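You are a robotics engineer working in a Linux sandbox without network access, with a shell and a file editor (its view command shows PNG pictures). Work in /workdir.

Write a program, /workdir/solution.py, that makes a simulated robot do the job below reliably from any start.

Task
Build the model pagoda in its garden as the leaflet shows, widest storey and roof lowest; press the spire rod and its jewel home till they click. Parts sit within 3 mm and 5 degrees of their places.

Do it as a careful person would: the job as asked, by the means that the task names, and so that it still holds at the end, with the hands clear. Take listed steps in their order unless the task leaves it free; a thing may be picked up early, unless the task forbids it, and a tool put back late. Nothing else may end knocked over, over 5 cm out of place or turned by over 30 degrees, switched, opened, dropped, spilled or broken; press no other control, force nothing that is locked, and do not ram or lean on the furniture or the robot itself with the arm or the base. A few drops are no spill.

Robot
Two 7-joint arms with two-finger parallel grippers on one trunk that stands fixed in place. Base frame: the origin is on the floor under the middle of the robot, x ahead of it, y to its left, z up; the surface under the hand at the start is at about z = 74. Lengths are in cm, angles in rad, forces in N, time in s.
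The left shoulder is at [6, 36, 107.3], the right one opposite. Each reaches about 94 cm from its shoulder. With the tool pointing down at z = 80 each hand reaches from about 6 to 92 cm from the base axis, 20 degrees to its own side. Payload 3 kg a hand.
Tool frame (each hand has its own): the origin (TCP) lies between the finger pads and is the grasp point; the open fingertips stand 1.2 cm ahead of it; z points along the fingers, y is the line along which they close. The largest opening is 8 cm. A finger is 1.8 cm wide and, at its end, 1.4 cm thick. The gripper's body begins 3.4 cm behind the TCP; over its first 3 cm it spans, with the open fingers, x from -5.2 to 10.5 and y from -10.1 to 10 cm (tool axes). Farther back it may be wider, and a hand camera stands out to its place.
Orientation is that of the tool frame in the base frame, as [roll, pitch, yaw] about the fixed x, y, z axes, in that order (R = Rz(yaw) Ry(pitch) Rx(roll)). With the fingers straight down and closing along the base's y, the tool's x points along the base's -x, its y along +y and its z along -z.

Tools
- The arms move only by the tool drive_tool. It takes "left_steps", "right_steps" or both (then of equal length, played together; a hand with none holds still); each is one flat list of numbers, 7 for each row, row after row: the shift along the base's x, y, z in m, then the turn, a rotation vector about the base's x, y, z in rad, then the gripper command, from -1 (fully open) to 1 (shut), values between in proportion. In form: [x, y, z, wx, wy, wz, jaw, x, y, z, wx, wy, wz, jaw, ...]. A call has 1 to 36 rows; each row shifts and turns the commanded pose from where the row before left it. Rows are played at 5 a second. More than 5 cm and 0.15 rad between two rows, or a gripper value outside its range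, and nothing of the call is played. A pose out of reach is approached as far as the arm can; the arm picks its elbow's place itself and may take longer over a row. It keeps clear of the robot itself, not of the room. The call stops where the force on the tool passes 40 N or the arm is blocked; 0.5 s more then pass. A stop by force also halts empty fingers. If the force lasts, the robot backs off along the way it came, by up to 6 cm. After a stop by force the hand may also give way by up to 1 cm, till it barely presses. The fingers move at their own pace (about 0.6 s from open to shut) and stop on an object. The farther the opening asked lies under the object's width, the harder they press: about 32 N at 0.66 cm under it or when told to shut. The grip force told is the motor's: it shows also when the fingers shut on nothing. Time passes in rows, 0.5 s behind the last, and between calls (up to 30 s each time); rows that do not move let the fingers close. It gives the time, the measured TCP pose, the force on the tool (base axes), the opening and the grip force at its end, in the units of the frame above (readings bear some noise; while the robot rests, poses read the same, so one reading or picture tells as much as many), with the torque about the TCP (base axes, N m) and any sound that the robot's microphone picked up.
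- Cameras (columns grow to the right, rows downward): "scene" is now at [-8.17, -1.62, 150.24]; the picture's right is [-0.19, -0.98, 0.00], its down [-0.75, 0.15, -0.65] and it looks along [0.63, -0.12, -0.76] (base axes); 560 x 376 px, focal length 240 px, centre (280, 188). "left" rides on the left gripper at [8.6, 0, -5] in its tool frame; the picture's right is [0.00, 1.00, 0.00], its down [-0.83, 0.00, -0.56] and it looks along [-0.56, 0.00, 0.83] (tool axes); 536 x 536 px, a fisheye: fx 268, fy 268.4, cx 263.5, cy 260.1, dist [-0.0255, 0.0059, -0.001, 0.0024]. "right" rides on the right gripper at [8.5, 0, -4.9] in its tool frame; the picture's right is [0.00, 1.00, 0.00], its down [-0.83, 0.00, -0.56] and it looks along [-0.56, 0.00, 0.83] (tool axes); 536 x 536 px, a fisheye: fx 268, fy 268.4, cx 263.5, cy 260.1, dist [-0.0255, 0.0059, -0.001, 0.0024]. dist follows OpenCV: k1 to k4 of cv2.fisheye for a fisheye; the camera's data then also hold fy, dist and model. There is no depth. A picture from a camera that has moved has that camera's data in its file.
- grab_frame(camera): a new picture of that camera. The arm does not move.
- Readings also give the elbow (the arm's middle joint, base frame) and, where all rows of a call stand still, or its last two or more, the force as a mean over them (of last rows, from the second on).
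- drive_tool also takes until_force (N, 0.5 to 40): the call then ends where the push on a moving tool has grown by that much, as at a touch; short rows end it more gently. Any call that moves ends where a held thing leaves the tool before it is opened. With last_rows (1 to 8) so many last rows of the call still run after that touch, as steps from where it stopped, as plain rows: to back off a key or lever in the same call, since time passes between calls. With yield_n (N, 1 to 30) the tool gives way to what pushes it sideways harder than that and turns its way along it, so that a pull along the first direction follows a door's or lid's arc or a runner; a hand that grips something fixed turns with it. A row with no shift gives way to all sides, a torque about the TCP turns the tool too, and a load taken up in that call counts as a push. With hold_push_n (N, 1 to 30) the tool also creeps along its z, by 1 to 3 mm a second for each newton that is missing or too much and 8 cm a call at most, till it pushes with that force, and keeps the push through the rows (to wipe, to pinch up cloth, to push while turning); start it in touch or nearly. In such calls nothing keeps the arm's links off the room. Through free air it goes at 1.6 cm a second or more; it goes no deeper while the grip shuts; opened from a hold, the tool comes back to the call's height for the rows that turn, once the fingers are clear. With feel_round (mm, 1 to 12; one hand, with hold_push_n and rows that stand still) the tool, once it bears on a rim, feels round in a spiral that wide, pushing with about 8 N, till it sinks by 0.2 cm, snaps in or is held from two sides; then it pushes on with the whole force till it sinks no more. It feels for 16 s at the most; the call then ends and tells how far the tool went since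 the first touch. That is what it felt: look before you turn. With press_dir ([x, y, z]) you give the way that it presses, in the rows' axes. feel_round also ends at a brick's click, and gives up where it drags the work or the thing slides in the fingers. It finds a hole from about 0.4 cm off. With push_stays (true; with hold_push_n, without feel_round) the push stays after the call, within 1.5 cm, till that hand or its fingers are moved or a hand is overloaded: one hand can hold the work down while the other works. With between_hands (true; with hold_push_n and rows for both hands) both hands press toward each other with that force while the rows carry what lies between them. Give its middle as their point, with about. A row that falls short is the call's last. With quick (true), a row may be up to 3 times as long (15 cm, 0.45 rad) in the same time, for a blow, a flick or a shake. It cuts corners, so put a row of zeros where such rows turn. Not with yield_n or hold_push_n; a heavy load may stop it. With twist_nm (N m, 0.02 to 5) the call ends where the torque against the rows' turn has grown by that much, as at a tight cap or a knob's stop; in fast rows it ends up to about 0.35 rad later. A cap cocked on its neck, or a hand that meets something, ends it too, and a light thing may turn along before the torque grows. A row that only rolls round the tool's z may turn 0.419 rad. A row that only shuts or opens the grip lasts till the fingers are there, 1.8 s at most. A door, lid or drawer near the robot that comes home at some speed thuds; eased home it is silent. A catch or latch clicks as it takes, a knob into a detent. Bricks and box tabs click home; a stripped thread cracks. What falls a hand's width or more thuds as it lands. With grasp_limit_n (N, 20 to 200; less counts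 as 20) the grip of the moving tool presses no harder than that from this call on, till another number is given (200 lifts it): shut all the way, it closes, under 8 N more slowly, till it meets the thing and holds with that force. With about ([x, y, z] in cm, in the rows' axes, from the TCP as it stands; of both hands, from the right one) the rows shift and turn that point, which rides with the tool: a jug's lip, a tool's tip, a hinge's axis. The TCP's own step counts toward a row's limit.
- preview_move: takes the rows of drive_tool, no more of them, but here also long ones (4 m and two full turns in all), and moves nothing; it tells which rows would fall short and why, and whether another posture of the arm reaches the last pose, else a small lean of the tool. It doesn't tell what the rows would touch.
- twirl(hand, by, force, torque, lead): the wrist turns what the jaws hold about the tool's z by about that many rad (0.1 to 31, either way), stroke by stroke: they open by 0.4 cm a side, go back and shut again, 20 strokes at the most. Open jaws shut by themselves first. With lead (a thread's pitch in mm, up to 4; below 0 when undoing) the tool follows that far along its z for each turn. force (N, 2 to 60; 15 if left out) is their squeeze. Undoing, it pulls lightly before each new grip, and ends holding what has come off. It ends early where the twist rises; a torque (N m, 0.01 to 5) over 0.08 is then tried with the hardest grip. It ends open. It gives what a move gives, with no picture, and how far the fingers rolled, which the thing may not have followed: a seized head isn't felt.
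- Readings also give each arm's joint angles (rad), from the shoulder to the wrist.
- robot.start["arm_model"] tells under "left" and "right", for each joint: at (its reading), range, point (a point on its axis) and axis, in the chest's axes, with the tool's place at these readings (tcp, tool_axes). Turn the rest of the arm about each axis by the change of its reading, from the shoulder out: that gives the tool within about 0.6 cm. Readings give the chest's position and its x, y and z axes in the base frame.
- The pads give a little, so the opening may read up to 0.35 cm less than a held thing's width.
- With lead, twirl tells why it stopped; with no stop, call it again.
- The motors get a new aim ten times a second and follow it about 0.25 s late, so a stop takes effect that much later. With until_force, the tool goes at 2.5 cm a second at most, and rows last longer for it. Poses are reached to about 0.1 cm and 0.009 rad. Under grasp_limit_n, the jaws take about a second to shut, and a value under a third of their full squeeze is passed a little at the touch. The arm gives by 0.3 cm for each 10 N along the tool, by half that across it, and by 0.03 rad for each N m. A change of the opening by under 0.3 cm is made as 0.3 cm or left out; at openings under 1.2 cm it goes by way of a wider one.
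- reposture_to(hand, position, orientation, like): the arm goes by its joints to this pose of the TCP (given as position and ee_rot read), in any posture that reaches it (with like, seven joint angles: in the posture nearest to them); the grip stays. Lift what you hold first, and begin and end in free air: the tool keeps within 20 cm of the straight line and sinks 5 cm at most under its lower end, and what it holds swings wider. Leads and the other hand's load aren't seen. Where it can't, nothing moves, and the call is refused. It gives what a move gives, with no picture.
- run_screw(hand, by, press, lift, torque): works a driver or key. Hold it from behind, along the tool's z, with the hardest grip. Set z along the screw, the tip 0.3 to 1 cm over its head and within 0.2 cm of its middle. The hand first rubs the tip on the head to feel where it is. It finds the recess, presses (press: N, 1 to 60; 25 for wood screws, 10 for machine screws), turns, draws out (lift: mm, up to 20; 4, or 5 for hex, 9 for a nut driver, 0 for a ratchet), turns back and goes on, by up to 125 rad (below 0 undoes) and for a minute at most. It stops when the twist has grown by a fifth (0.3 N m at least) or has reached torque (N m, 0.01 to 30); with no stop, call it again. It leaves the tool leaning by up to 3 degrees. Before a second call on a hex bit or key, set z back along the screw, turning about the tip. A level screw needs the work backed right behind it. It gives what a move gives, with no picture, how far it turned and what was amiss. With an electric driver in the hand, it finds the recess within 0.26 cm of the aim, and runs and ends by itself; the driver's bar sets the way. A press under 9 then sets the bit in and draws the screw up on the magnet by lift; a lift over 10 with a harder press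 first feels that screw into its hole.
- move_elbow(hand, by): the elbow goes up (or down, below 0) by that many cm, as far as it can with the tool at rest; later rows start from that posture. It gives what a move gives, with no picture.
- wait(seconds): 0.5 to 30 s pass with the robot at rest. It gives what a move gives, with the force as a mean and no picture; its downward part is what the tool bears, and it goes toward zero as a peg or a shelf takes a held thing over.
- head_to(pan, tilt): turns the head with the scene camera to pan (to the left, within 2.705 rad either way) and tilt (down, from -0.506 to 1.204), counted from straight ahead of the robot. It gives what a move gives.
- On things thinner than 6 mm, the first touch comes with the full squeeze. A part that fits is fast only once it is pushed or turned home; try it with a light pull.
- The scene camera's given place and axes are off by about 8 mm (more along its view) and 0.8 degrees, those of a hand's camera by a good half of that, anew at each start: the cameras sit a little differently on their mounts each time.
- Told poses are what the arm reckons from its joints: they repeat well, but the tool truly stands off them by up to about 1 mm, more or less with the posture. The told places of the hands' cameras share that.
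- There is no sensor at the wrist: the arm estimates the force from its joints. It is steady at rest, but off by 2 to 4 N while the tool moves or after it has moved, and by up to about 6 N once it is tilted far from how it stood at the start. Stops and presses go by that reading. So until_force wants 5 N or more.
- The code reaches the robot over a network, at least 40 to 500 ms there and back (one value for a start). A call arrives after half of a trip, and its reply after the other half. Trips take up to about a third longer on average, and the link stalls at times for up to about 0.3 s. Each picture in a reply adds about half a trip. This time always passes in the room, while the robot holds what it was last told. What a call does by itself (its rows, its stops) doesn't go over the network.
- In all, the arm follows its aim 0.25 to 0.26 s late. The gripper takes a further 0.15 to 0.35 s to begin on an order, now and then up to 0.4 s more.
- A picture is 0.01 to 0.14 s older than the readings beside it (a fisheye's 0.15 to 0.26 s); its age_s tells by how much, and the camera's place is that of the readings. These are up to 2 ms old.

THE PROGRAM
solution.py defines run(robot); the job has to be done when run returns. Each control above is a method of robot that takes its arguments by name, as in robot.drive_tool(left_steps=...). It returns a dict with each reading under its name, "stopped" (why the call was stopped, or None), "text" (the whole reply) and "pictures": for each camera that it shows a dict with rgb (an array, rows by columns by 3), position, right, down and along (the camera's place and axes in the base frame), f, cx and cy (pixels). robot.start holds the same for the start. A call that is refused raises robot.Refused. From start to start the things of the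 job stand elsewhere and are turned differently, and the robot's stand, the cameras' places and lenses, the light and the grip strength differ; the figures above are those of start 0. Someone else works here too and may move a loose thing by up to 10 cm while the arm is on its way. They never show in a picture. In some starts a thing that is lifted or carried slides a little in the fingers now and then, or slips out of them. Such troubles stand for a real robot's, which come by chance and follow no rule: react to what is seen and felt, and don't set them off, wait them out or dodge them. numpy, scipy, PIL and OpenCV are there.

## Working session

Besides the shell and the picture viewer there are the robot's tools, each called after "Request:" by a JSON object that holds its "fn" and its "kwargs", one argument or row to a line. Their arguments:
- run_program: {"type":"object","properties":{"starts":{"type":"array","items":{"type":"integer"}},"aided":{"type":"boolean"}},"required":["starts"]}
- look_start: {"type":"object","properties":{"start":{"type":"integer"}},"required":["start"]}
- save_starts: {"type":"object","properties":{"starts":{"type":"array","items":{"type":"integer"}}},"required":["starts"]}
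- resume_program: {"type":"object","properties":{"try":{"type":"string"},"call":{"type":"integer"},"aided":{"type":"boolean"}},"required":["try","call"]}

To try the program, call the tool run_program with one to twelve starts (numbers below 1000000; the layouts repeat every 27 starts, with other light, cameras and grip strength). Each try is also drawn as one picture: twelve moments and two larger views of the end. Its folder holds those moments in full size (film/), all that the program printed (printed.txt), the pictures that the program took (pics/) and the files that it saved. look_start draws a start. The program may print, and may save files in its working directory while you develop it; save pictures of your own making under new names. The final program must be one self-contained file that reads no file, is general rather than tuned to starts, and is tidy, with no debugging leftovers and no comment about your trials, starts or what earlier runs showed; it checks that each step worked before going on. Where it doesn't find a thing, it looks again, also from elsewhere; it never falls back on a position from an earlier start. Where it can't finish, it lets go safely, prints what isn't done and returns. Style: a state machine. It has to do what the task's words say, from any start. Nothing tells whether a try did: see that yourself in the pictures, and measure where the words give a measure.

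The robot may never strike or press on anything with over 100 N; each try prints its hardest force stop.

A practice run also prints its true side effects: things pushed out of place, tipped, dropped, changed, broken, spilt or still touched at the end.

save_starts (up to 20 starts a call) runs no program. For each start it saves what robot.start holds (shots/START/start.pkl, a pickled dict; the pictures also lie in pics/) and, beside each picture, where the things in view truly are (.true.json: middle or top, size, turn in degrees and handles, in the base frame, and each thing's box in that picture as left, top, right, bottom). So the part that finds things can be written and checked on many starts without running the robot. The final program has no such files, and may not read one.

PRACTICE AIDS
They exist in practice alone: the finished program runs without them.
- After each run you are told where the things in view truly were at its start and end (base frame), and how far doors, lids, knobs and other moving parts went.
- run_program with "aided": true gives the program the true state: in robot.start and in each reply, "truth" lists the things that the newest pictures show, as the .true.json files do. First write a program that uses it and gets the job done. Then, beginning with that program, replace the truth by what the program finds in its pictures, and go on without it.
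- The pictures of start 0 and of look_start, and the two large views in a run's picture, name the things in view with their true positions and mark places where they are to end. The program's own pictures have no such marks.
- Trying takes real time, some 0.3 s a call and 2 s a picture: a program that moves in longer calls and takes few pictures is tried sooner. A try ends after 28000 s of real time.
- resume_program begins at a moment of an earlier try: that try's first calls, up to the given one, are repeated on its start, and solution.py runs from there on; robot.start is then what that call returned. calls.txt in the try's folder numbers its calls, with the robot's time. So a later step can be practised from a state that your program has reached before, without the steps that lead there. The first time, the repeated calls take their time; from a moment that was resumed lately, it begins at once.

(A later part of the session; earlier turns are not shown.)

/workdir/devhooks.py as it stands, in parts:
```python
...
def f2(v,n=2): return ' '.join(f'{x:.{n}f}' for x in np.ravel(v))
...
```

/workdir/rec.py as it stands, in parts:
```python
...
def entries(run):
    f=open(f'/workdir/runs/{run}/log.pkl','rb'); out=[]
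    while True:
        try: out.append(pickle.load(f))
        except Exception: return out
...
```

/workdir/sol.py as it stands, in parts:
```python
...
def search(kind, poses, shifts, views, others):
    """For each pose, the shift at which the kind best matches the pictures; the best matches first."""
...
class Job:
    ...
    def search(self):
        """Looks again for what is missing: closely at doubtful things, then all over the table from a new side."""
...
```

View /workdir/v/a.png

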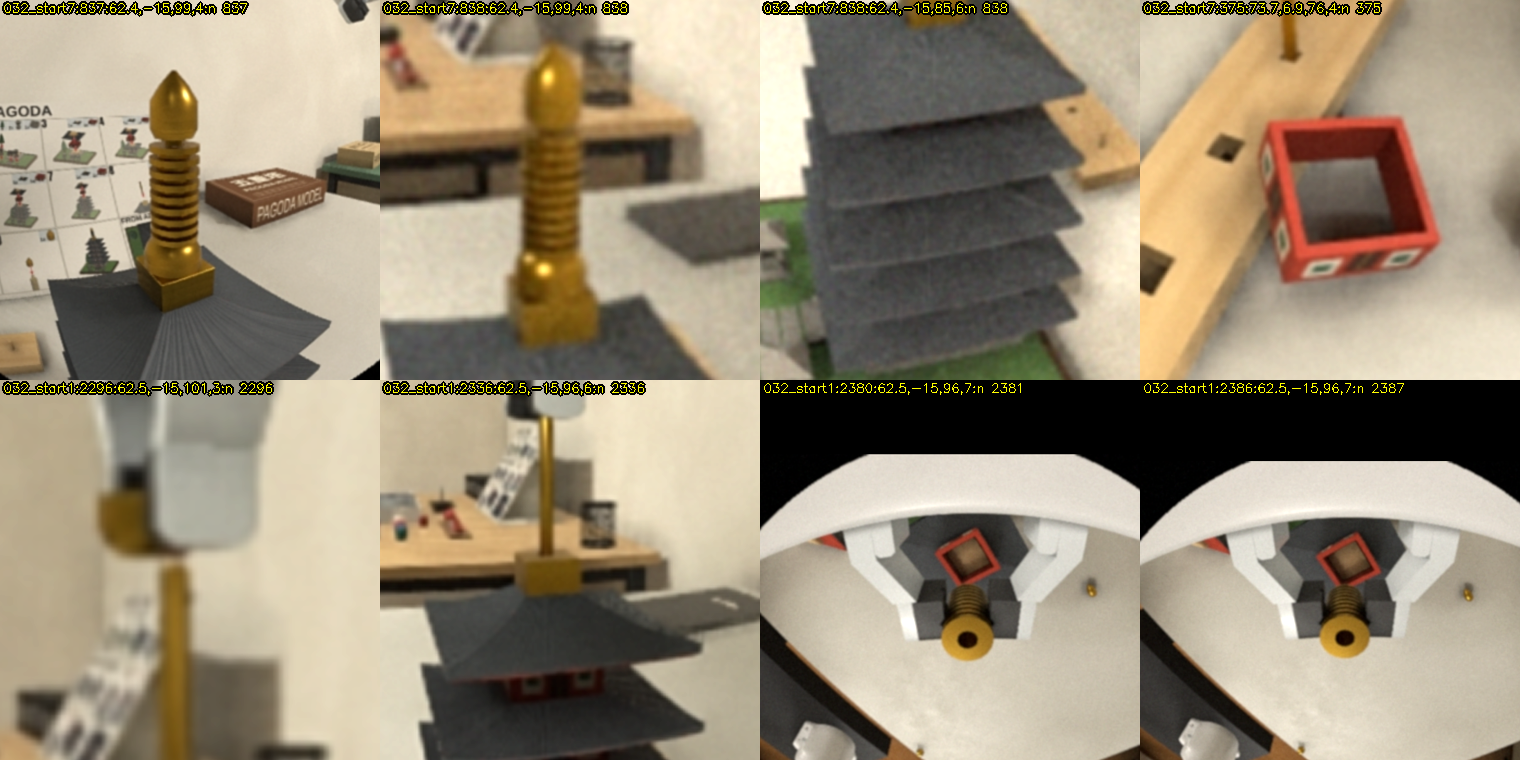

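```bash
cd /workdir && export PYTHONPATH=$PYTHONPATH:. && python3 - <<'E'
import rec,re,glob,collections,numpy as np
from devhooks import f2
l=rec.entries('032_start1')
for i in range(2338,2382):
    n,k,r=l[i]
    if isinstance(r,dict):
        t=[(x['centre'],x['tilt']) for x in r.get('truth') or [] if x['name']=='narrowest pagoda roof']
        if n!='preview_move': print(i,n[:5],[a[:1] for a in k if 'steps' in a],r.get('heard') or '',f2(r.get('left_position',[]),0),f2(r.get('left_force',[]),0),'|',f2(r.get('right_position',[]),0),t)
l=rec.entries('032_start6')
for i in range(254,258): r=l[i][2]; print(i,r['left_position'],r['left_ee_rot'],r['left_force'],r['left_opening'])
Q=collections.defaultdict(list); Z=collections.defaultdict(list)
for f in glob.glob('runs/02[23]_*/trace.txt')+glob.glob('runs/03*/trace.txt'):
    for x in open(f):
        if m:=re.search(r'=== (.*?) [lr] c',x): kind=m.group(1).split()[-1]
        if m:=re.search(r'choose miss (\S+) (\S+) (\S+) .* q(\S+)',x): Q[kind].append(float(m.group(4))); Z[kind].append(float(m.group(3)))
for k in Q: print(k,len(Q[k]),sorted(Q[k])[:6],np.median(Q[k]),'z',sorted(Z[k])[-5:],np.median(Z[k]))
E
```

```text
2338 drive ['r']  62 -15 102 2 -0 -3 | 33 -56 102 [([62.6, -15.0, 93.3], 0)]
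2340 drive ['l']  63 19 81 1 -1 -2 | 33 -56 102 [([62.6, -15.0, 93.3], 0)]
2341 grab_ []    |  [([62.6, -15.0, 93.3], 0)]
2342 drive ['l']  63 19 81 2 -1 -2 | 33 -56 102 [([62.6, -15.0, 93.3], 0)]
2343 drive ['l']  63 19 76 2 0 -1 | 33 -56 102 [([62.6, -15.0, 93.3], 0)]
2344 drive ['l']  63 19 76 2 1 -0 | 33 -56 102 [([62.6, -15.0, 93.3], 0)]
2345 drive ['l']  63 19 81 0 -0 -3 | 33 -56 102 [([62.6, -15.0, 93.3], 0)]
2347 drive ['l']  63 12 105 2 3 -0 | 33 -56 102 [([62.6, -15.0, 93.3], 0)]
2348 drive ['l'] thud, thud, thud 63 -13 105 0 0 -2 | 33 -56 102 [([50.2, -1.8, 78.5], 120)]
2349 drive ['l']  63 -13 105 2 -0 -2 | 33 -56 102 [([47.2, -0.4, 77.7], 117)]
2350 wait []  63 -13 105 2 -0 -2 | 33 -56 102 [([47.2, -0.4, 77.7], 117)]
2351 grab_ []    |  [([47.2, -0.4, 77.7], 117)]
2352 drive ['l']  63 -13 105 2 -0 -2 | 33 -56 102 [([47.2, -0.4, 77.7], 117)]
2353 drive ['l']  63 -13 105 2 -0 -2 | 33 -56 102 [([47.2, -0.4, 77.7], 117)]
2354 drive ['l']  63 -13 105 2 -0 -2 | 33 -56 102 [([47.2, -0.4, 77.7], 117)]
2355 drive ['l']  63 -13 110 0 -1 -2 | 33 -56 102 [([47.2, -0.4, 77.7], 117)]
2356 grab_ []    |  [([47.2, -0.4, 77.7], 117)]
2358 drive ['l']  64 -8 90 1 0 0 | 33 -56 102 [([47.2, -0.4, 77.7], 117)]
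2359 grab_ []    |  [([47.2, -0.4, 77.7], 117)]
2361 drive ['l']  45 2 88 2 -1 -2 | 33 -56 102 [([47.2, -0.4, 77.7], 117)]
2362 grab_ []    |  [([47.2, -0.4, 77.7], 117)]
2364 drive ['l']  44 -1 88 2 1 -3 | 33 -56 102 [([47.2, -0.4, 77.7], 117)]
2365 grab_ []    |  [([47.2, -0.4, 77.7], 117)]
2367 drive ['l']  48 2 88 1 -1 -2 | 33 -56 102 [([47.2, -0.4, 77.7], 117)]
2368 grab_ []    |  [([47.2, -0.4, 77.7], 117)]
2370 drive ['l']  63 10 80 0 -2 -2 | 33 -56 102 [([47.2, -0.4, 77.7], 117)]
2371 grab_ []    |  [([47.2, -0.4, 77.7], 117)]
2372 drive ['l']  62 9 80 1 -1 -1 | 33 -56 102 [([47.2, -0.4, 77.7], 117)]
2373 drive ['l']  62 9 76 1 0 -1 | 33 -56 102 [([47.2, -0.4, 77.7], 117)]
2374 drive ['l']  62 9 76 2 -2 -2 | 33 -56 102 [([47.2, -0.4, 77.7], 117)]
2375 drive ['l']  62 9 80 0 0 -4 | 33 -56 102 [([47.2, -0.4, 77.7], 117)]
2377 drive ['l']  63 -6 105 1 2 -5 | 33 -56 102 [([47.2, -0.4, 77.7], 117)]
2378 drive ['l']  63 -14 104 2 2 -3 | 33 -56 102 [([47.2, -0.4, 77.7], 117)]
2380 drive ['r']  63 -14 104 2 1 -4 | 65 -23 109 [([47.2, -0.4, 77.7], 117)]
2381 grab_ []    |  [([47.2, -0.4, 77.7], 117)]
254 [42.95, 5.31, 76.67] [-3.141, -0.263, 3.14] [-1.2, 2.2, -1.7] 3.49
255 [42.93, 5.37, 75.47] [-3.141, -0.263, -3.142] [-1.7, 2.8, 0.6] 3.49
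256 [42.94, 5.38, 75.43] [-3.141, -0.263, -3.142] [-1.0, 2.4, -1.2] 5.37
257 [42.95, 5.38, 79.96] [-3.141, -0.263, -3.142] [-3.3, 4.3, -2.3] 5.39
tree 28 [0.62, 0.65, 0.69, 0.7, 0.7, 0.7] 0.735 z [0.03, 0.03, 0.03, 0.03, 0.03] 0.01
stair 26 [0.59, 0.61, 0.66, 0.68, 0.69, 0.7] 0.74 z [0.05, 0.05, 0.06, 0.07, 0.15] 0.02
lantern 51 [0.59, 0.61, 0.63, 0.63, 0.63, 0.64] 0.69 z [0.04, 0.04, 0.04, 0.04, 0.04] 0.01
storey 98 [0.59, 0.6, 0.61, 0.64, 0.65, 0.67] 0.77 z [-0.0, -0.0, 0.01, 0.02, 0.02] -0.03
roof 96 [0.49, 0.51, 0.54, 0.57, 0.59, 0.62] 0.715 z [0.03, 0.03, 0.03, 0.03, 0.03] 0.01
rod 18 [0.67, 0.72, 0.73, 0.73, 0.74, 0.75] 0.755 z [0.1, 0.11, 0.14, 0.16, 0.17] 0.09
dome 18 [0.33, 0.45, 0.51, 0.58, 0.58, 0.58] 0.6 z [0.07, 0.08, 0.09, 0.1, 0.1] 0.05
stack 19 [0.03, 0.05, 0.62, 0.66, 0.66, 0.67] 0.72 z [0.04, 0.05, 0.05, 0.05, 0.07] 0.01
jewel 17 [0.45, 0.68, 0.68, 0.7, 0.7, 0.7] 0.73 z [0.19, 0.2, 0.2, 0.21, 0.22] 0.16
```

```bash
cd /workdir && ls && wc -l src/* && cat build.sh && cat solution.py && cat ed.py
```

```text
__pycache__
brief.py
brief2.py
build.sh
cal0.pkl
cal1.pkl
dbg.py
dev.py
devhooks.py
devrun.py
ed.py
exp1.py
explore1.py
f1.py
f2.py
f3.py
f4.py
f5.py
f6.py
f7.py
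fitdev.py
garden27.pkl
js.py
k1.py
kin.py
old
pics
rec.py
replay.py
runs
shots
sol.py
solution.py
src
src_021
src_023
start0
stats.py
stress.py
truth27.pkl
v
vlib.py
   129 src/1_geometry.py
   341 src/2_shapes.py
   306 src/3_vision.py
   290 src/4_arms.py
   356 src/5_scene.py
   274 src/6_plans.py
    87 src/7_fitting.py
   425 src/8_states.py
  2208 total
#!/bin/bash
cd /workdir; cat src/[0-9]_*.py > sol.py
import sys; sys.path.insert(0,'/workdir')
import stress
def run(robot): stress.main(robot,p=0.35)
def sub(f,a,b):
    import glob
    f=glob.glob(f'/workdir/src/{f}_*')[0]; s=open(f).read(); assert s.count(a)==1,(f,s.count(a),a); open(f,'w').write(s.replace(a,b))
```

```bash
cd /workdir && cat src/1_* src/2_*
```

```text
"""Builds the model pagoda in its garden with two arms and their hand cameras.

Lengths are in cm, angles in rad. A pose is a 4x4 matrix in the base frame.
"""
from contextlib import suppress
from dataclasses import dataclass, replace
from functools import cached_property, lru_cache
from itertools import islice, product

import cv2
import numpy as np
from scipy.spatial import ConvexHull
from scipy.spatial.transform import Rotation

TABLE = 74.0
WORK_AREA = ((20.0, -82.0), (99.0, 52.0))
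DEGREE = np.pi / 180
QUARTER = np.pi / 2


# ---------------------------------------------------------------- geometry

def frame(shift=(0, 0, 0), turn=(0, 0, 0)):
    """The pose with this origin and this rotation vector."""
    pose = np.eye(4)
    pose[:3, :3] = cv2.Rodrigues(np.array(turn, float))[0]
    pose[:3, 3] = shift
    return pose


def yawed(angle):
    return frame(turn=(0, 0, angle))


def pitched(angle):
    return frame(turn=(0, angle, 0))


def lifted(height):
    return frame((0, 0, height))


def inverse(pose):
    return np.linalg.inv(pose)


def placed(pose, points):
    return np.asarray(points, float) @ pose[:3, :3].T + pose[:3, 3]


def length(vectors):
    return np.sqrt(np.einsum("...i,...i", vectors, vectors))


def unit(vectors):
    return vectors / np.maximum(length(vectors), 1e-9)[..., None]


def turn_between(start, end):
    """The rotation vector, in base axes, that turns one pose into the other."""
    return Rotation.from_matrix(end[:3, :3] @ start[:3, :3].T).as_rotvec()


def turn_onto(start, end):
    """The rotation vector that lays one unit vector onto another."""
    axis = np.cross(start, end)
    return unit(axis) * np.arctan2(length(axis), np.dot(start, end))


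def turned_about(point, turn):
    return frame(point, turn) @ frame(-np.asarray(point))


def wrapped(angle, period=2 * np.pi):
    return (angle + period / 2) % period - period / 2


def lean(pose):
    """How far the pose's z is from straight up."""
    return np.arccos(np.clip(pose[2, 2], -1, 1))


def levelled(pose):
    return turned_about(pose[:3, 3], turn_onto(pose[:3, 2], np.eye(3)[2])) @ pose


def yaw_of(pose):
    return np.arctan2(pose[1, 0] - pose[0, 1], pose[0, 0] + pose[1, 1])


def pointing(position, yaw=0.0, tilt=0.0):
    """A tool pose: fingers down, then tilted away from the camera's side, then turned."""
    return frame(position, (0, 0, yaw)) @ pitched(np.pi - tilt)


def swing_and_yaw(tool):
    swing = turn_onto(np.array([0, 0, -1.0]), tool[:3, 2])
    level = frame(turn=-swing) @ tool
    return swing, np.arctan2(-level[0, 1], level[1, 1])


def shares(distance, angle, stride):
    """Progress after each row of a move, gentler at both ends."""
    count = int(np.ceil(max(distance / stride, angle / 0.12))) + 1
    steps = np.ones(count)
    steps[[0, -1]] = 0.5
    return np.cumsum(steps) / steps.sum()


def straight(start, end, stride):
    """Poses along the direct way between two poses."""
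    shift, turn = end[:3, 3] - start[:3, 3], turn_between(start, end)
    return [frame(start[:3, 3] + s * shift, s * turn) @ frame(-start[:3, 3]) @ start
            for s in shares(length(shift), length(turn), stride)]


def sweep(start, end, spin, stride):
    """Poses between two tool poses, turning the way round that is nearest to spin."""
    (swing, yaw), (end_swing, end_yaw) = swing_and_yaw(start), swing_and_yaw(end)
    spin += wrapped(end_yaw - yaw - spin)
    shift, tip = end[:3, 3] - start[:3, 3], end_swing - swing
    return [frame(start[:3, 3] + s * shift, swing + s * tip) @ pointing((0, 0, 0), yaw + s * spin)
            for s in shares(length(shift), abs(spin) + length(tip), stride)]


def box_corners(low, high):
    return np.array(list(product(*zip(low, high))), float)


# ---------------------------------------------------------------- shapes of the parts

PLAIN, RED, GOLD, WOOD, GREEN, SLATE, STONE, BROWN, UNSEEN = range(9)


def square(half, z, deep=None, x=0.0, y=0.0):
    """Corners of a level rectangle that spans half each way in x, and deep in y."""
    return np.array([[1, 1, 0], [-1, 1, 0], [-1, -1, 0], [1, -1, 0]]) * (half, deep or half, 0) + (x, y, z)


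def circle(radius, z, count=16):
    angles = np.arange(count) * 2 * np.pi / count
    return np.c_[radius * np.cos(angles), radius * np.sin(angles), np.full(count, z)]


class Shape:
    """Coloured convex solids, with sample points along the edges that show in pictures."""

    def __init__(self, spacing=0.3):
        self.spacing = spacing
        self.matt_above = np.inf     # above this height only its contour shows
        self.planes, self.colours, self.corners = [], [], []
        self.edges, self.flanks = [], []

    def solid(self, colour, *loops):
        self.corners.append(np.vstack(loops))
        self.planes.append(np.unique(ConvexHull(self.corners[-1]).equations.round(5), axis=0))
        self.colours.append(colour)

    def edge(self, start, end, facing=(0, 0, 0)):
        """A sharp edge; with facing, one that counts only when seen from that side."""
        start, run = np.array(start, float), np.subtract(end, start)
        count = max(1, int(length(run) / self.spacing) - 1)
        self.edges += [(start + run * (i + 1) / (count + 1), unit(run), facing) for i in range(count)]

    def loop(self, corners):
        for start, end in zip(corners, np.roll(corners, -1, 0)):
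            self.edge(start, end)

    def block(self, colour, lower, upper, foot=True):
        self.solid(colour, lower, upper)
        for corners in [upper] + [lower] * foot:
            self.loop(corners)
        if upper[0, 2] - lower[0, 2] > 0.45:
            for start, end in zip(lower, upper):
                self.edge(start, end)

    def peg(self, colour, half, top, chamfer):
        self.solid(colour, square(half - chamfer, 0), square(half, chamfer), square(half, top))
        self.loop(square(half - chamfer / 2, chamfer / 2))
        for start, end in zip(square(half, chamfer), square(half, top)):
            self.edge(start, end)

    def rim(self, radius, z):
        points = circle(radius, z, max(10, int(22 * radius)))
        self.edges += [(point, (-point[1] / radius, point[0] / radius, 0), (0, 0, 0)) for point in points]

    def turned(self, colour, *profile):
        """A convex solid of revolution through these (radius, height) pairs."""
        self.solid(colour, *[circle(*point) for point in profile])
        for (r0, z0), (r1, z1) in zip(profile, profile[1:]):
            count = max(1, round(np.hypot(r1 - r0, z1 - z0) / 0.22))
            self.flanks += [(r0 + (r1 - r0) * s, z0 + (z1 - z0) * s, (r1 - r0) / (z1 - z0))
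                            for s in (np.arange(count) + 0.5) / count]

    def finish(self):
        most = max(map(len, self.planes))
        self.planes = np.array([np.resize(planes, (most, 4)) for planes in self.planes], np.float32)
        self.colours = np.array(self.colours)
        self.edges = np.array(self.edges, float).reshape(-1, 3, 3)
        self.flanks = np.array(self.flanks).reshape(-1, 3)
        self.corners = np.vstack(self.corners)
        self.low, self.high = self.corners.min(0), self.corners.max(0)
        self.middle = (self.low + self.high) / 2
        self.radius = length(self.corners - self.middle).max()
        return self

    def cast(self, origins, directions, shrink=0.0):
        """How far each ray goes to the shape (inf if it misses), and the colour it meets."""
        normals = self.planes[..., :3].reshape(-1, 3).T
        layout = (-1, *self.planes.shape[:2])
        out = (np.float32(origins) @ normals).reshape(layout) + self.planes[..., 3] + np.float32(shrink)
        rate = (np.float32(directions) @ normals).reshape(layout) + np.float32(1e-9)
        crossing = -out / rate
        enter = np.where(rate < 0, crossing, 0).max(2)
        enter[enter >= np.where(rate > 0, crossing, np.inf).min(2)] = np.inf
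        return enter.min(1), self.colours[enter.argmin(1)]

    def outline(self, eye):
        """Edge points and their tangents, with the contours of round solids as seen from eye."""
        points, tangents, facing = self.edges.transpose(1, 0, 2)
        shown = ((eye - points) * facing).sum(1) >= 0
        if (matt := points[:, 2] > self.matt_above).any():
            shown[matt] = np.isinf(self.cast(eye, points[matt] * (1.08, 1.08, 1) - eye)[0])
        points, tangents = [points[shown]], [tangents[shown]]
        radius, z, slope = self.flanks.T
        cosine = (radius + slope * (eye[2] - z)) / np.hypot(*eye[:2])
        radius, z, slope, cosine = (values[abs(cosine) < 0.97] for values in (radius, z, slope, cosine))
        for side in (1, -1):
            angle = np.arctan2(eye[1], eye[0]) + side * np.arccos(cosine)
            points.append(np.c_[radius * np.cos(angle), radius * np.sin(angle), z])
            tangents.append(unit(np.c_[slope * np.cos(angle), slope * np.sin(angle), np.ones_like(z)]))
        return np.vstack(points), np.vstack(tangents)

    @cached_property
    def skin(self):
        """Points all over the surface, for keeping clear of it."""
        step = np.clip(self.radius / 16, 0.35, 1.2)
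        points = [self.corners]
        for axis, side in product(range(3), (1, -1)):
            spans = [np.linspace(a + 0.02, b - 0.02, int((b - a) / step) + 2) for a, b in zip(self.low, self.high)]
            spans[axis] = [-30.0 * side]
            origins = np.array(list(product(*spans)))
            direction = np.eye(3)[axis] * side
            depth = self.cast(origins, np.tile(direction, (len(origins), 1)))[0]
            points.append(origins[depth < 99] + depth[depth < 99, None] * direction)
        points = np.vstack(points)
        return points[np.unique((points / step).round(), axis=0, return_index=True)[1]]


LAWN = 1.58
STAIR_SEAT = (-2.816, 0.0, 0.6)
LANTERN_SEATS = [(-5.2, 4.5, LAWN - 0.89), (-5.2, -4.5, LAWN - 0.89)]
TREE_SEAT = (4.5, 8.4, LAWN - 0.87)
PAGODA_SEAT = (2.6, 0.0, 2.59)
STOREY_HEIGHT, PLUG_LENGTH, ROOF_DECK, CAP_TOP = 2.2, 0.71, 1.8, 4.06
ROD_LENGTH, ROD_DEPTH, DOME_HEIGHT, JEWEL_DEPTH = 6.8, 1.17, 1.21, 0.97


def garden_shape():
    shape = Shape(0.7)
    x, deck = PAGODA_SEAT[0], PAGODA_SEAT[2]
    shape.block(BROWN, square(7.91, 0.28, 10.915), square(7.91, LAWN + 0.02, 10.915))
    shape.solid(GREEN, square(7.45, 1.0, 10.445), square(7.45, LAWN + 0.025, 10.445))
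    shape.loop(square(7.45, LAWN + 0.02, 10.445))
    shape.block(STONE, square(3.986, LAWN + 0.02, x=x), square(3.986, deck, x=x))
    shape.block(WOOD, square(2.467, deck, x=x), square(2.467, 3.345, x=x))
    shape.block(WOOD, square(2.467, 3.345, x=x), square(2.33, 3.587, x=x), foot=False)
    shape.solid(STONE, *[square(1.75, z, 1.5, -5.7) for z in (1.0, LAWN + 0.028)])
    shape.spacing = 0.3
    sockets = [(0.72, 0.72, seat) for seat in LANTERN_SEATS] + [(0.52, 0.52, TREE_SEAT), (1.123, 1.546, STAIR_SEAT)]
    for half, deep, (x, y, _) in sockets:
        shape.solid(UNSEEN, *[square(half, z, deep, x, y) for z in (1.0, LAWN + 0.028)])
        shape.loop(square(half, LAWN + 0.02, deep, x, y))
    return shape.finish()


def leaflet_shape():
    shape = Shape(1.2)

    def sheet(left, right, low, high, front):
        return placed(pitched(0.6), [(-front, y, z) for y, z in [(left, low), (right, low), (right, high), (left, high)]])

    for colour, bounds, front in [(PLAIN, (20.85, -20.85, 1.0, 30.5), 0), (GREEN, (-10.55, -19.45, 2.3, 9.0), 0.01),
                                  (SLATE, (-12.75, -17.35, 4.4, 8.9), 0.02)]:
        shape.solid(colour, sheet(*bounds, front), sheet(*bounds, -0.8))
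        shape.loop(sheet(*bounds, front))
        shape.spacing = 0.5
    for bounds in (10.05, 0, 1.8, 28.7), (20.15, -10.05, 10.5, 19.6):
        shape.loop(sheet(*bounds, 0))
    return shape.finish()


def rack_shape():
    shape = Shape(0.7)
    shape.block(WOOD, square(13.25, 0, 2.6), square(13.25, 1.5, 2.6))
    return shape.finish()


def storey_shape(half):
    shape = Shape()
    for k in range(4):
        shape.solid(RED, *[placed(yawed(k * QUARTER), square(0.2, z, half, half - 0.2)) for z in (0, STOREY_HEIGHT)])
    for size, z in product((half, half - 0.39), (0, STOREY_HEIGHT)):
        shape.loop(square(size, z))
    for corner in square(half, 0):
        shape.edge(corner, corner + (0, 0, STOREY_HEIGHT))
    return shape.finish()


def roof_shape(half, plug, capped):
    shape = Shape(0.4)
    shape.peg(WOOD, plug, PLUG_LENGTH, 0.14)
    shape.solid(SLATE, square(half - 0.03, 0.8), square(half - 0.03, 0.92), square(half - 1.2, 1.1))
    along = np.linspace(-0.92, 0.92, 18)
    for k, (z, rise, side) in product(range(4), [(0.78, 0.05, 1), (0.93, 0.2, -1)]):
        eave = placed(yawed(k * QUARTER), np.c_[np.full(18, half), along * half, z + rise * along ** 2])
        for start, end in zip(eave, eave[1:]):
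            shape.edge(start, end, side * yawed(k * QUARTER)[:3, 0])
    if capped:
        shape.solid(SLATE, square(half - 1.2, 1.1), square(1.1, 2.7))
        shape.spacing = 0.25
        shape.block(GOLD, square(1.106, 2.71), square(1.106, CAP_TOP))
        shape.loop(square(0.32, CAP_TOP))
    else:
        boss = plug - 0.24
        shape.solid(SLATE, square(half - 1.2, 1.1), square(boss + 0.6, ROOF_DECK))
        shape.block(WOOD, square(boss, ROOF_DECK), square(boss, 2.65))
        shape.block(WOOD, square(boss, 2.65), square(boss - 0.1, 2.9), foot=False)
    return shape.finish()


def lantern_shape():
    shape = Shape(0.25)
    shape.peg(STONE, 0.69, 0.89, 0.1)
    shape.block(STONE, square(1.0, 0.89), square(1.0, 1.19))
    shape.solid(STONE, square(1.0, 1.19), square(0.5, 1.45))
    shape.block(STONE, square(0.5, 1.45), square(0.5, 2.5), foot=False)
    shape.block(STONE, square(0.8, 2.5), square(0.8, 3.78))
    shape.block(STONE, square(1.15, 3.78), square(1.15, 4.0))
    shape.block(STONE, square(1.15, 4.0), square(0.17, 4.74), foot=False)
    for k in range(4):
        shape.loop(placed(yawed(k * QUARTER) @ frame((0.8, 0, 3.17), (0, QUARTER, 0)), square(0.37, 0, 0.41)))
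    return shape.finish()


def stair_shape():
    shape = Shape(0.25)
    steps = [(-1.1, 1.3), (-0.37, 1.63), (0.35, 1.96)]
    for front, top in steps:
        shape.solid(STONE, *[square((1.1 - front) / 2, z, 1.49, (1.1 + front) / 2) for z in (0, top)])
    profile = [(-1.1, 0), steps[0], (-0.37, 1.3), steps[1], (0.35, 1.63), steps[2], (1.1, 1.96), (1.1, 0)]
    for x, z in profile:
        shape.edge((x, -1.49, z), (x, 1.49, z))
    for y in (-1.49, 1.49):
        shape.loop(np.array([(x, y, z) for x, z in profile]))
    return shape.finish()


def tree_shape():
    shape = Shape(0.17)
    shape.matt_above = 4
    shape.peg(BROWN, 0.5, 0.87, 0.1)
    shape.turned(BROWN, (0.48, 1.3), (0.44, 3.05))
    for colour, foot, head in [(BROWN, (0.82, 0.87), (0.48, 1.3)), (GREEN, (1.68, 3.05), (0.96, 4.67)),
                               (GREEN, (1.38, 4.67), (0.8, 6.18)), (GREEN, (0.985, 6.18), (0.08, 8.31))]:
        shape.turned(colour, foot, head)
        shape.rim(*foot)
    return shape.finish()


def peg_shape():
    shape = Shape(0.1)
    shape.peg(BROWN, 0.5, 0.87, 0.1)
    return shape.finish()


def gold_shape(profile, rims):
    shape = Shape()
    shape.turned(GOLD, *profile)
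    for rim in rims:
        shape.rim(*rim)
    return shape.finish()


@dataclass(eq=False)
class Kind:
    """A kind of thing, the ways it can rest, and where fingers may take it."""
    name: str
    shape: Shape
    colour: int
    fold: int                # how many turns about its axis look alike; 0 if it is round
    widths: tuple = ()       # width between the pads, closing along its y and, if it differs, along its x
    floors: tuple = ()       # the height on it down to which the fingers reach, likewise
    shifts: tuple = (0,)     # how far off its axis the pads may lie
    tips: tuple = ()         # the turns about its x and y, from upright, in which it may lie
    tumbles: tuple = ()      # those in which it lies only after a fall
    count: int = 1
    most_skew: float = 0.2   # by how much the pads may miss its widest place

    def tip_of(self, pose):
        """In which of its ways it rests at this pose."""
        return min((UPRIGHT, *self.tips, *self.tumbles), key=lambda tip: lean(pose @ inverse(frame(turn=(*tip, 0)))))

    def rest(self, tip, x, y, yaw, ground=TABLE):
        """Its pose when it rests with its middle over this spot."""
        turn = yawed(yaw) @ frame(turn=(*tip, 0))
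        middle = placed(turn, self.shape.middle)
        return frame((x - middle[0], y - middle[1], ground - placed(turn, self.shape.corners)[:, 2].min())) @ turn

    @property
    def sides(self):
        """From how many sides it can be gripped."""
        return 4 if self.fold and self is not TREE else 24


UPRIGHT, LYING = (0, 0), (0, QUARTER)
SIZES = ("widest", "wide", "middling", "narrow", "narrowest")
HALVES = (2.9, 2.65, 2.4, 2.15, 1.9)
GARDEN = Kind("garden", garden_shape(), GREEN, 1)
RACK = Kind("rack", rack_shape(), WOOD, 2)
LEAFLET = Kind("leaflet", leaflet_shape(), GREEN, 1)
STOREYS = [Kind(size + " storey", storey_shape(half), RED, 4, (2 * half,), (0.55,), (0, half - 0.9), (), (LYING,))
           for size, half in zip(SIZES, HALVES)]
ROOFS = [Kind(size + " roof", roof_shape(half + 2.82, half - 0.435, False), SLATE, 4, (2 * half - 1.37,), (1.92,))
         for size, half in zip(SIZES, HALVES[:4])]
ROOFS.append(Kind("narrowest roof", roof_shape(4.72, 1.465, True), SLATE, 4, (2.2,), (2.85,)))
TREE = Kind("tree", tree_shape(), GREEN, 4, (2.7,), (3.92,), (0, 0.3), ((0, 1.76),))
TREE_PEG = Kind("tree's peg", peg_shape(), BROWN, 4)
LANTERN = Kind("lantern", lantern_shape(), STONE, 4, (2.3,), (3.05,), (0, 0.3, 0.6), ((0, 1.52),), count=2)
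STAIR = Kind("stair", stair_shape(), STONE, 1, (3.0, 2.2), (1.12, 0.25), (0, 0.25, 0.6), (),
             (LYING, (0, -QUARTER), (0, -2.716), (QUARTER, 0), (-QUARTER, 0)))
ROD = Kind("rod", gold_shape([(0.28, 0), (0.28, ROD_LENGTH)], [(0.24, 0), (0.24, ROD_LENGTH)]),
           GOLD, 0, (0.58,), (3.0,), (0, 1.0), (LYING,))
DOME = Kind("dome", gold_shape([(1.04, 0), (1.04, 0.5), (0.96, 0.78), (0.76, 1.04), (0.52, DOME_HEIGHT)],
                               [(1.04, 0), (0.32, 0), (0.32, DOME_HEIGHT)]), GOLD, 0, (2.08,), (0.13,))
RINGS = Kind("ring stack", gold_shape([(0.84, 0), (0.84, 3.4)], [(0.84, 0), (0.84, 3.4), (0.33, 0), (0.33, 3.4)]),
             GOLD, 0, (1.7,), (1.1,), (0, 0.5, 0.8), (LYING,))
JEWEL = Kind("jewel", gold_shape([(0.62, 0), (0.78, 0.3), (0.78, 1.2), (0.44, 1.75), (0.04, 2.25)],
                                 [(0.62, 0), (0.3, 0)]), GOLD, 0, (1.56,), (0.14,), (0, 0.55, 0.8), (LYING,))
PARTS = [*ROOFS, *STOREYS, TREE, LANTERN, STAIR, ROD, DOME, RINGS, JEWEL]


def alike(kind, pose, near):
    """Of the poses in which the kind looks as it does at this one, the nearest to another."""
    yaw = yaw_of(inverse(pose) @ near)
    return pose @ yawed(yaw - wrapped(yaw, 2 * np.pi / kind.fold) if kind.fold else yaw)


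@dataclass(eq=False)
class Body:
    """One thing in the room."""
    kind: Kind
    pose: np.ndarray
    quality: float = 0.0
    held: bool = False
    built: bool = False

    @property
    def shape(self):
        return self.kind.shape

    @property
    def middle(self):
        return placed(self.pose, self.shape.middle)

    def spheres(self):
        points = placed(self.pose, self.shape.skin)
        return np.c_[points, np.zeros(len(points))]
```

```bash
cd /workdir && cat src/3_*
```

```text
# ---------------------------------------------------------------- pictures

# log(R/G) and log(B/G) of each colour, against the table's
TINTS = [(PLAIN, 0, 0), (SLATE, -0.07, 0.12), (WOOD, 0.15, -0.28), (BROWN, 0.28, -0.2), (RED, 0.55, -0.12),
         (RED, 1.0, -0.25), (GREEN, -0.24, -0.32), (GREEN, -0.42, -0.3), (GOLD, 0.2, -0.7), (GOLD, 0.3, -1.2)]


def tint_table():
    tints = np.array(TINTS)
    steps = (np.arange(256) - 128) / 64
    grid = np.stack(np.meshgrid(steps, steps, indexing="ij"), -1)
    return tints[length(grid[:, :, None] - tints[:, 1:]).argmin(2), 0].astype(np.uint8)


def likeness_table():
    """How much a pixel's colour (column) speaks for a surface's colour (row)."""
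    table = np.full((9, 9), -0.4, np.float32)
    table[:, PLAIN], table[:, STONE], table[:, UNSEEN] = -1, -0.7, 0
    for one, other, likeness in [(STONE, SLATE, 0), (WOOD, BROWN, 0.5), (WOOD, GOLD, 0.2), (GOLD, BROWN, 0.1),
                                 (RED, BROWN, 0.3)]:
        table[one, other] = table[other, one] = likeness
    np.fill_diagonal(table, 1)
    table[UNSEEN] = 0
    return table


TINT_TABLE, LIKENESS = tint_table(), likeness_table()


class Lens:
    """A fisheye's mapping between directions and pixels."""

    def __init__(self, picture):
        self.focal = np.array([picture["f"], picture["fy"]])
        self.centre = np.array([picture["cx"], picture["cy"]])
        self.series = np.r_[np.ravel(picture["dist"])[::-1], 1]
        self.size = np.array(picture["rgb"].shape[1::-1])
        flat = (np.stack(np.meshgrid(*map(np.arange, self.size)), -1) - self.centre) / self.focal
        bent = angle = length(flat)
        for _ in range(5):
            angle = bent / np.polyval(self.series, angle ** 2)
        self.rays = np.dstack([unit(flat) * np.sin(angle)[..., None], np.cos(angle)]).astype(np.float32)
        self.lit = bent < 1.06
        self.lit[[0, -1]] = self.lit[:, [0, -1]] = False

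    def project(self, local):
        angle = np.arctan2(length(local[..., :2]), local[..., 2])
        bent = angle * np.polyval(self.series, np.minimum(angle, 1.5) ** 2)
        return self.centre + self.focal * unit(local[..., :2]) * bent[..., None]


def blocked(eye, points, bodies):
    """Which of the points one of the bodies hides from this eye."""
    reach, sight = length(points - eye), unit(points - eye)
    hidden = np.zeros(len(points), bool)
    for body in bodies:
        middle = body.middle - eye
        nearest = np.clip(sight @ middle, 0, reach)
        near = ~hidden & (length(sight * nearest[:, None] - middle) < body.shape.radius)
        if near.any():
            origin = (eye - body.pose[:3, 3]) @ body.pose[:3, :3]
            hidden[near] = body.shape.cast(origin, sight[near] @ body.pose[:3, :3], 0.03)[0] < reach[near]
    return hidden


class View:
    """One picture of a hand camera, and where that camera stood."""

    def __init__(self, picture, arm, hands):
        self.arm, self.lens, self.hands = arm, arm.lens, hands
        axes = np.transpose([picture[axis] for axis in ("right", "down", "along")])
        self.told = frame(picture["position"], Rotation.from_matrix(axes).as_rotvec())
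        self.drift = np.zeros(6)
        self.pose = self.told @ arm.mount
        self.image = cv2.GaussianBlur(np.ascontiguousarray(picture["rgb"]), (0, 0), 0.6)

    @property
    def eye(self):
        return self.pose[:3, 3]

    def smoothed(self):
        return cv2.GaussianBlur(self.image.astype(np.float32), (0, 0), 0.8) + 4

    @cached_property
    def labels(self):
        """Each pixel's colour class."""
        smooth = self.smoothed()
        rays = self.lens.rays[::6, ::6].reshape(-1, 3) @ self.pose[:3, :3].T
        spots = self.eye + rays * ((self.eye[2] - TABLE) / np.maximum(-rays[:, 2], 1e-3))[:, None]
        colours = smooth[::6, ::6].reshape(-1, 3)
        table = in_work_area(spots) & self.lens.lit[::6, ::6].ravel() & (colours.max(1) < 252)
        colours = colours[table] if table.sum() > 200 else colours
        tints = np.log(colours[:, ::2] / colours[:, 1:2])
        pale = (abs(tints) < 0.25).all(1) & (colours[:, 1] >= np.percentile(colours[:, 1], 40))
        white = np.median(tints[pale], 0) if pale.any() else 0
        tint = np.log(smooth[..., ::2] / smooth[..., 1:2]) - white
        index = np.clip(tint * 64 + 128.5, 0, 255).astype(np.uint8)
        labels = TINT_TABLE[index[..., 0], index[..., 1]]
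        light = np.where(labels == GREEN, np.percentile(colours[:, 1], 80), smooth[..., 1])
        around = cv2.morphologyEx(light[::4, ::4], cv2.MORPH_CLOSE, np.ones((19, 19)))
        dark = light < 0.86 * cv2.resize(around, light.shape[::-1])
        labels[(labels == PLAIN) & dark] = STONE
        labels[smooth.min(2) > 215] = PLAIN
        labels[~self.lens.lit] = UNSEEN
        return labels

    @cached_property
    def ridges(self):
        """For each of eight directions, how clearly each pixel lies on an edge across it."""
        smooth = self.smoothed()
        slopes = np.stack([cv2.Sobel(smooth, -1, *order) / 8 for order in ((1, 0), (0, 1))], -1)
        slopes = np.take_along_axis(slopes, length(slopes).argmax(2)[..., None, None], 2)[:, :, 0]
        slopes *= 255 / (length(slopes) + 0.025 * smooth[..., 1] + 1)[..., None]
        return np.array([np.uint8(abs(slopes @ np.float32(way[:2]))) for way in circle(1, 0)[:8]])

    def project(self, points):
        return self.lens.project((points - self.eye) @ self.pose[:3, :3])

    def index(self, pixels):
        """Rows and columns of these pixels, kept within the picture."""
        pixels = np.clip(pixels + 0.5, 0, self.lens.size - 1).astype(int)
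        return pixels[..., 1], pixels[..., 0]

    def hidden(self, points, bodies):
        """Which of the points lie behind one of the bodies or a hand, or out of the picture."""
        return ~self.lens.lit[self.index(self.project(points))] | blocked(self.eye, points, [*self.hands, *bodies])

    def outline(self, body, others):
        """The body's visible edge points, their pixels, and the edges' normals in the picture."""
        points, tangents = body.shape.outline(placed(inverse(body.pose), self.eye))
        points = placed(body.pose, points)
        pixels = self.project(points)
        along = self.project(points + 0.01 * tangents @ body.pose[:3, :3].T) - pixels
        shown = length(along) * length(points - self.eye) > 0.003 * self.lens.focal[0]
        shown &= ~self.hidden(points, [body] + [other for other in others if other is not body])
        return points[shown], pixels[shown], unit(along[shown])[:, ::-1] * (-1, 1)

    def render(self, body, step):
        """The pixels, every step, that the body covers; its surface points and colours there."""
        pixels = self.project(placed(body.pose, body.shape.skin[::3]))
        low = np.clip(pixels.min(0) - 6, 0, self.lens.size).astype(int) // step * step
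        high = np.clip(pixels.max(0) + 7, 0, self.lens.size).astype(int)
        pixels = np.mgrid[low[0]:high[0]:step, low[1]:high[1]:step].reshape(2, -1).T
        rays = self.lens.rays[pixels[:, 1], pixels[:, 0]] @ self.pose[:3, :3].T
        depth, colours = body.shape.cast(placed(inverse(body.pose), self.eye), rays @ body.pose[:3, :3])
        hit = np.isfinite(depth)
        return pixels[hit], self.eye + rays[hit] * depth[hit, None], colours[hit]

    def face(self, body, others):
        """Some hundred pixels of the body's visible surface, their colours, and their spacing."""
        size = body.shape.radius * self.lens.focal[0] / length(body.middle - self.eye)
        step = max(1, int(size / 11))
        pixels, points, colours = self.render(body, step)
        shown = ~self.hidden(points, [other for other in others if other is not body])
        return pixels[shown], colours[shown], step

    def probe(self, pixels, normals, reach):
        """The offset of the likeliest edge along each normal, and its contrast."""
        steps = np.arange(-reach - 1, reach + 1.01, 0.25)
        line = pixels[:, None] + steps[:, None] * normals[:, None]
        beside = normals[:, None, ::-1] * (-1, 1)
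        profile = sum(cv2.remap(self.image, np.float32(line + k * beside), None, cv2.INTER_CUBIC).astype(np.float32)
                      for k in (-1, 0, 1)) / 3
        slope = cv2.blur(length(profile[:, 4:] - profile[:, :-4]), (3, 1))
        before, here, after, steps = slope[:, :-2], slope[:, 1:-1], slope[:, 2:], steps[3:-3]
        merit = np.sqrt(here) * ((here >= before) & (here > after) & (here > 2.5)) * np.exp(-1.4 * (steps / reach) ** 2)
        best = np.arange(len(pixels)), merit.argmax(1)
        bend = np.minimum(before[best] - 2 * here[best] + after[best], -1e-6)
        offset = steps[best[1]] + np.clip((before[best] - after[best]) / bend, -1, 1) / 8
        return offset, here[best] * (merit[best] > 0)


def in_work_area(points):
    return ((points[..., :2] > WORK_AREA[0]) & (points[..., :2] < WORK_AREA[1])).all(-1)


# ---------------------------------------------------------------- finding and measuring

@dataclass
class Freedom:
    """Bodies that may move as one, by about these amounts along and about a pose's axes."""
    bodies: list
    anchor: np.ndarray
    sigma: tuple


def resting(body, slack=1.0):
    return Freedom([body], frame(body.middle), (slack, slack, 0.03, 0.006, 0.006, 0.3))


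def fit(freedoms, views, others, reaches, calibrate=None):
    """Moves the bodies until their edges lie on those in the pictures.

    Every view but the first may drift a little. With calibrate, an arm, its camera mount is fitted too.
    """
    starts = {body: body.pose for freedom in freedoms for body in freedom.bodies}
    others = list(dict.fromkeys([*others, *starts]))
    sigma = [freedom.sigma for freedom in freedoms] + [(0.1,) * 3 + (0.0015,) * 3] * len(views)
    sigma = np.array(sigma + [(1, 1, 1, 0.02, 0.02, 0.02) if calibrate else (1e-6,) * 6])
    sigma[len(freedoms)] *= 1 if calibrate else 1e-3
    state = np.zeros_like(sigma)
    if calibrate:
        state[len(freedoms):-1] = [view.drift for view in views]
    mount = calibrate.mount if calibrate else None

    def apply():
        for body, start in starts.items():
            body.pose = start
        for freedom, twist in zip(freedoms, state):
            move = freedom.anchor @ frame(twist[:3], twist[3:]) @ inverse(freedom.anchor)
            for body in freedom.bodies:
                body.pose = move @ body.pose
        if calibrate:
            calibrate.mount = mount @ frame(state[-1, :3], state[-1, 3:])
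        for view, twist in zip(views, state[len(freedoms):]):
            view.pose = view.told @ view.arm.mount @ frame(twist[:3], twist[3:])

    def levers(points, slopes, origin, axes):
        return np.c_[slopes @ axes, np.cross(points - origin, slopes) @ axes]

    apply()
    for reach in reaches:
        rows, offsets, contrasts = [], [], []
        for body, (v, view) in product(starts, enumerate(views)):
            points, pixels, normals = view.outline(body, others)
            if not len(points):
                continue
            nudged = view.project(points[:, None] + 0.01 * np.eye(3)) - pixels[:, None]
            slopes = np.einsum("nij,nj->ni", nudged, normals) / 0.01
            row = np.zeros((len(points), *state.shape))
            for f, freedom in enumerate(freedoms):
                if body in freedom.bodies:
                    row[:, f] = levers(points, slopes, placed(freedom.anchor, state[f, :3]), freedom.anchor[:3, :3])
            row[:, -1] = row[:, len(freedoms) + v] = -levers(points, slopes, view.eye, view.pose[:3, :3])
            rows.append(row.reshape(len(points), -1) * sigma.ravel())
            for collected, values in zip((offsets, contrasts), view.probe(pixels, normals, reach)):
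                collected.append(values)
        if not rows:
            return
        rows, offsets, contrasts = np.vstack(rows), np.concatenate(offsets), np.concatenate(contrasts)
        change = np.zeros(state.size)
        for _ in range(6):
            miss = (offsets - rows @ change) / (0.25 * reach)
            weighted = rows.T * (4 * np.minimum(contrasts / 14, 1) / (1 + miss ** 2) ** 2)
            change = np.linalg.solve(weighted @ rows + np.eye(state.size), weighted @ offsets - (state / sigma).ravel())
        state += change.reshape(state.shape) * sigma
        apply()


def evidence(bodies, views, others):
    """How well the pictures bear out the bodies' edges (0 to 1) and their colours (-1 to 1)."""
    support, likeness = [[0]], [[0]]
    for body, view in product(bodies, views):
        _, pixels, normals = view.outline(body, others)
        if len(pixels) >= 8:
            offset, contrast = view.probe(pixels, normals, 2)
            support.append(np.minimum(contrast / 9, 1) * np.exp(-(offset / 0.8) ** 2))
            pixels, colours, _ = view.face(body, others)
            likeness.append(LIKENESS[colours, view.labels[view.index(pixels)]])
    return np.concatenate(support).mean(), np.concatenate(likeness).mean()


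def agreement(body, views, others):
    support, likeness = evidence([body], views, others)
    return support * np.clip((1 + likeness) / 1.4, 0, 1)


def search(kind, poses, shifts, views, others):
    """For each pose, the shift at which the kind best matches the pictures; the best matches first."""
    matches = []
    for pose in poses:
        body = Body(kind, pose)
        score = np.zeros(len(shifts))
        for view in views:
            strides = np.array([1, view.lens.size[0]])
            slide = (view.project(body.middle + shifts) - view.project(body.middle)).round().astype(int) @ strides
            pixels, colours, _ = view.face(body, others)
            thin = slice(None, None, 1 + len(pixels) // 150)
            if len(pixels):
                seen = view.labels.take(slide[:, None] + pixels[thin] @ strides, mode="clip")
                score += 0.5 * LIKENESS.take(seen + len(LIKENESS) * colours[thin]).mean(1)
            _, pixels, normals = view.outline(body, others)
            thin = slice(None, None, 1 + len(pixels) // 100)
            if len(pixels):
                ways = (np.arctan2(normals[:, 1], normals[:, 0]) * 8 / np.pi).round().astype(int) % 8
                places = ways * view.labels.size + pixels.round().astype(int) @ strides
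                score += view.ridges.take(slide[:, None] + places[thin], mode="clip").mean(1) / 255
        body.pose, body.quality = frame(shifts[score.argmax()]) @ pose, score.max()
        matches.append(body)
    return sorted(matches, key=lambda match: -match.quality)


def best_fit(matches, views, others, freedom=resting):
    """Fits each of the matches; gives the one that the pictures bear out best."""
    for body in matches:
        fit([freedom(body)], views, others, (4, 3, 2, 1.5))
        body.quality = agreement(body, views, others)
    return max(matches, key=lambda match: match.quality, default=None)


def grid(axes, reach, step):
    """Shifts within reach along two axes."""
    steps = np.arange(-round(reach / step), round(reach / step) + 1) * step
    return np.array(list(product(steps, steps))) @ axes
```

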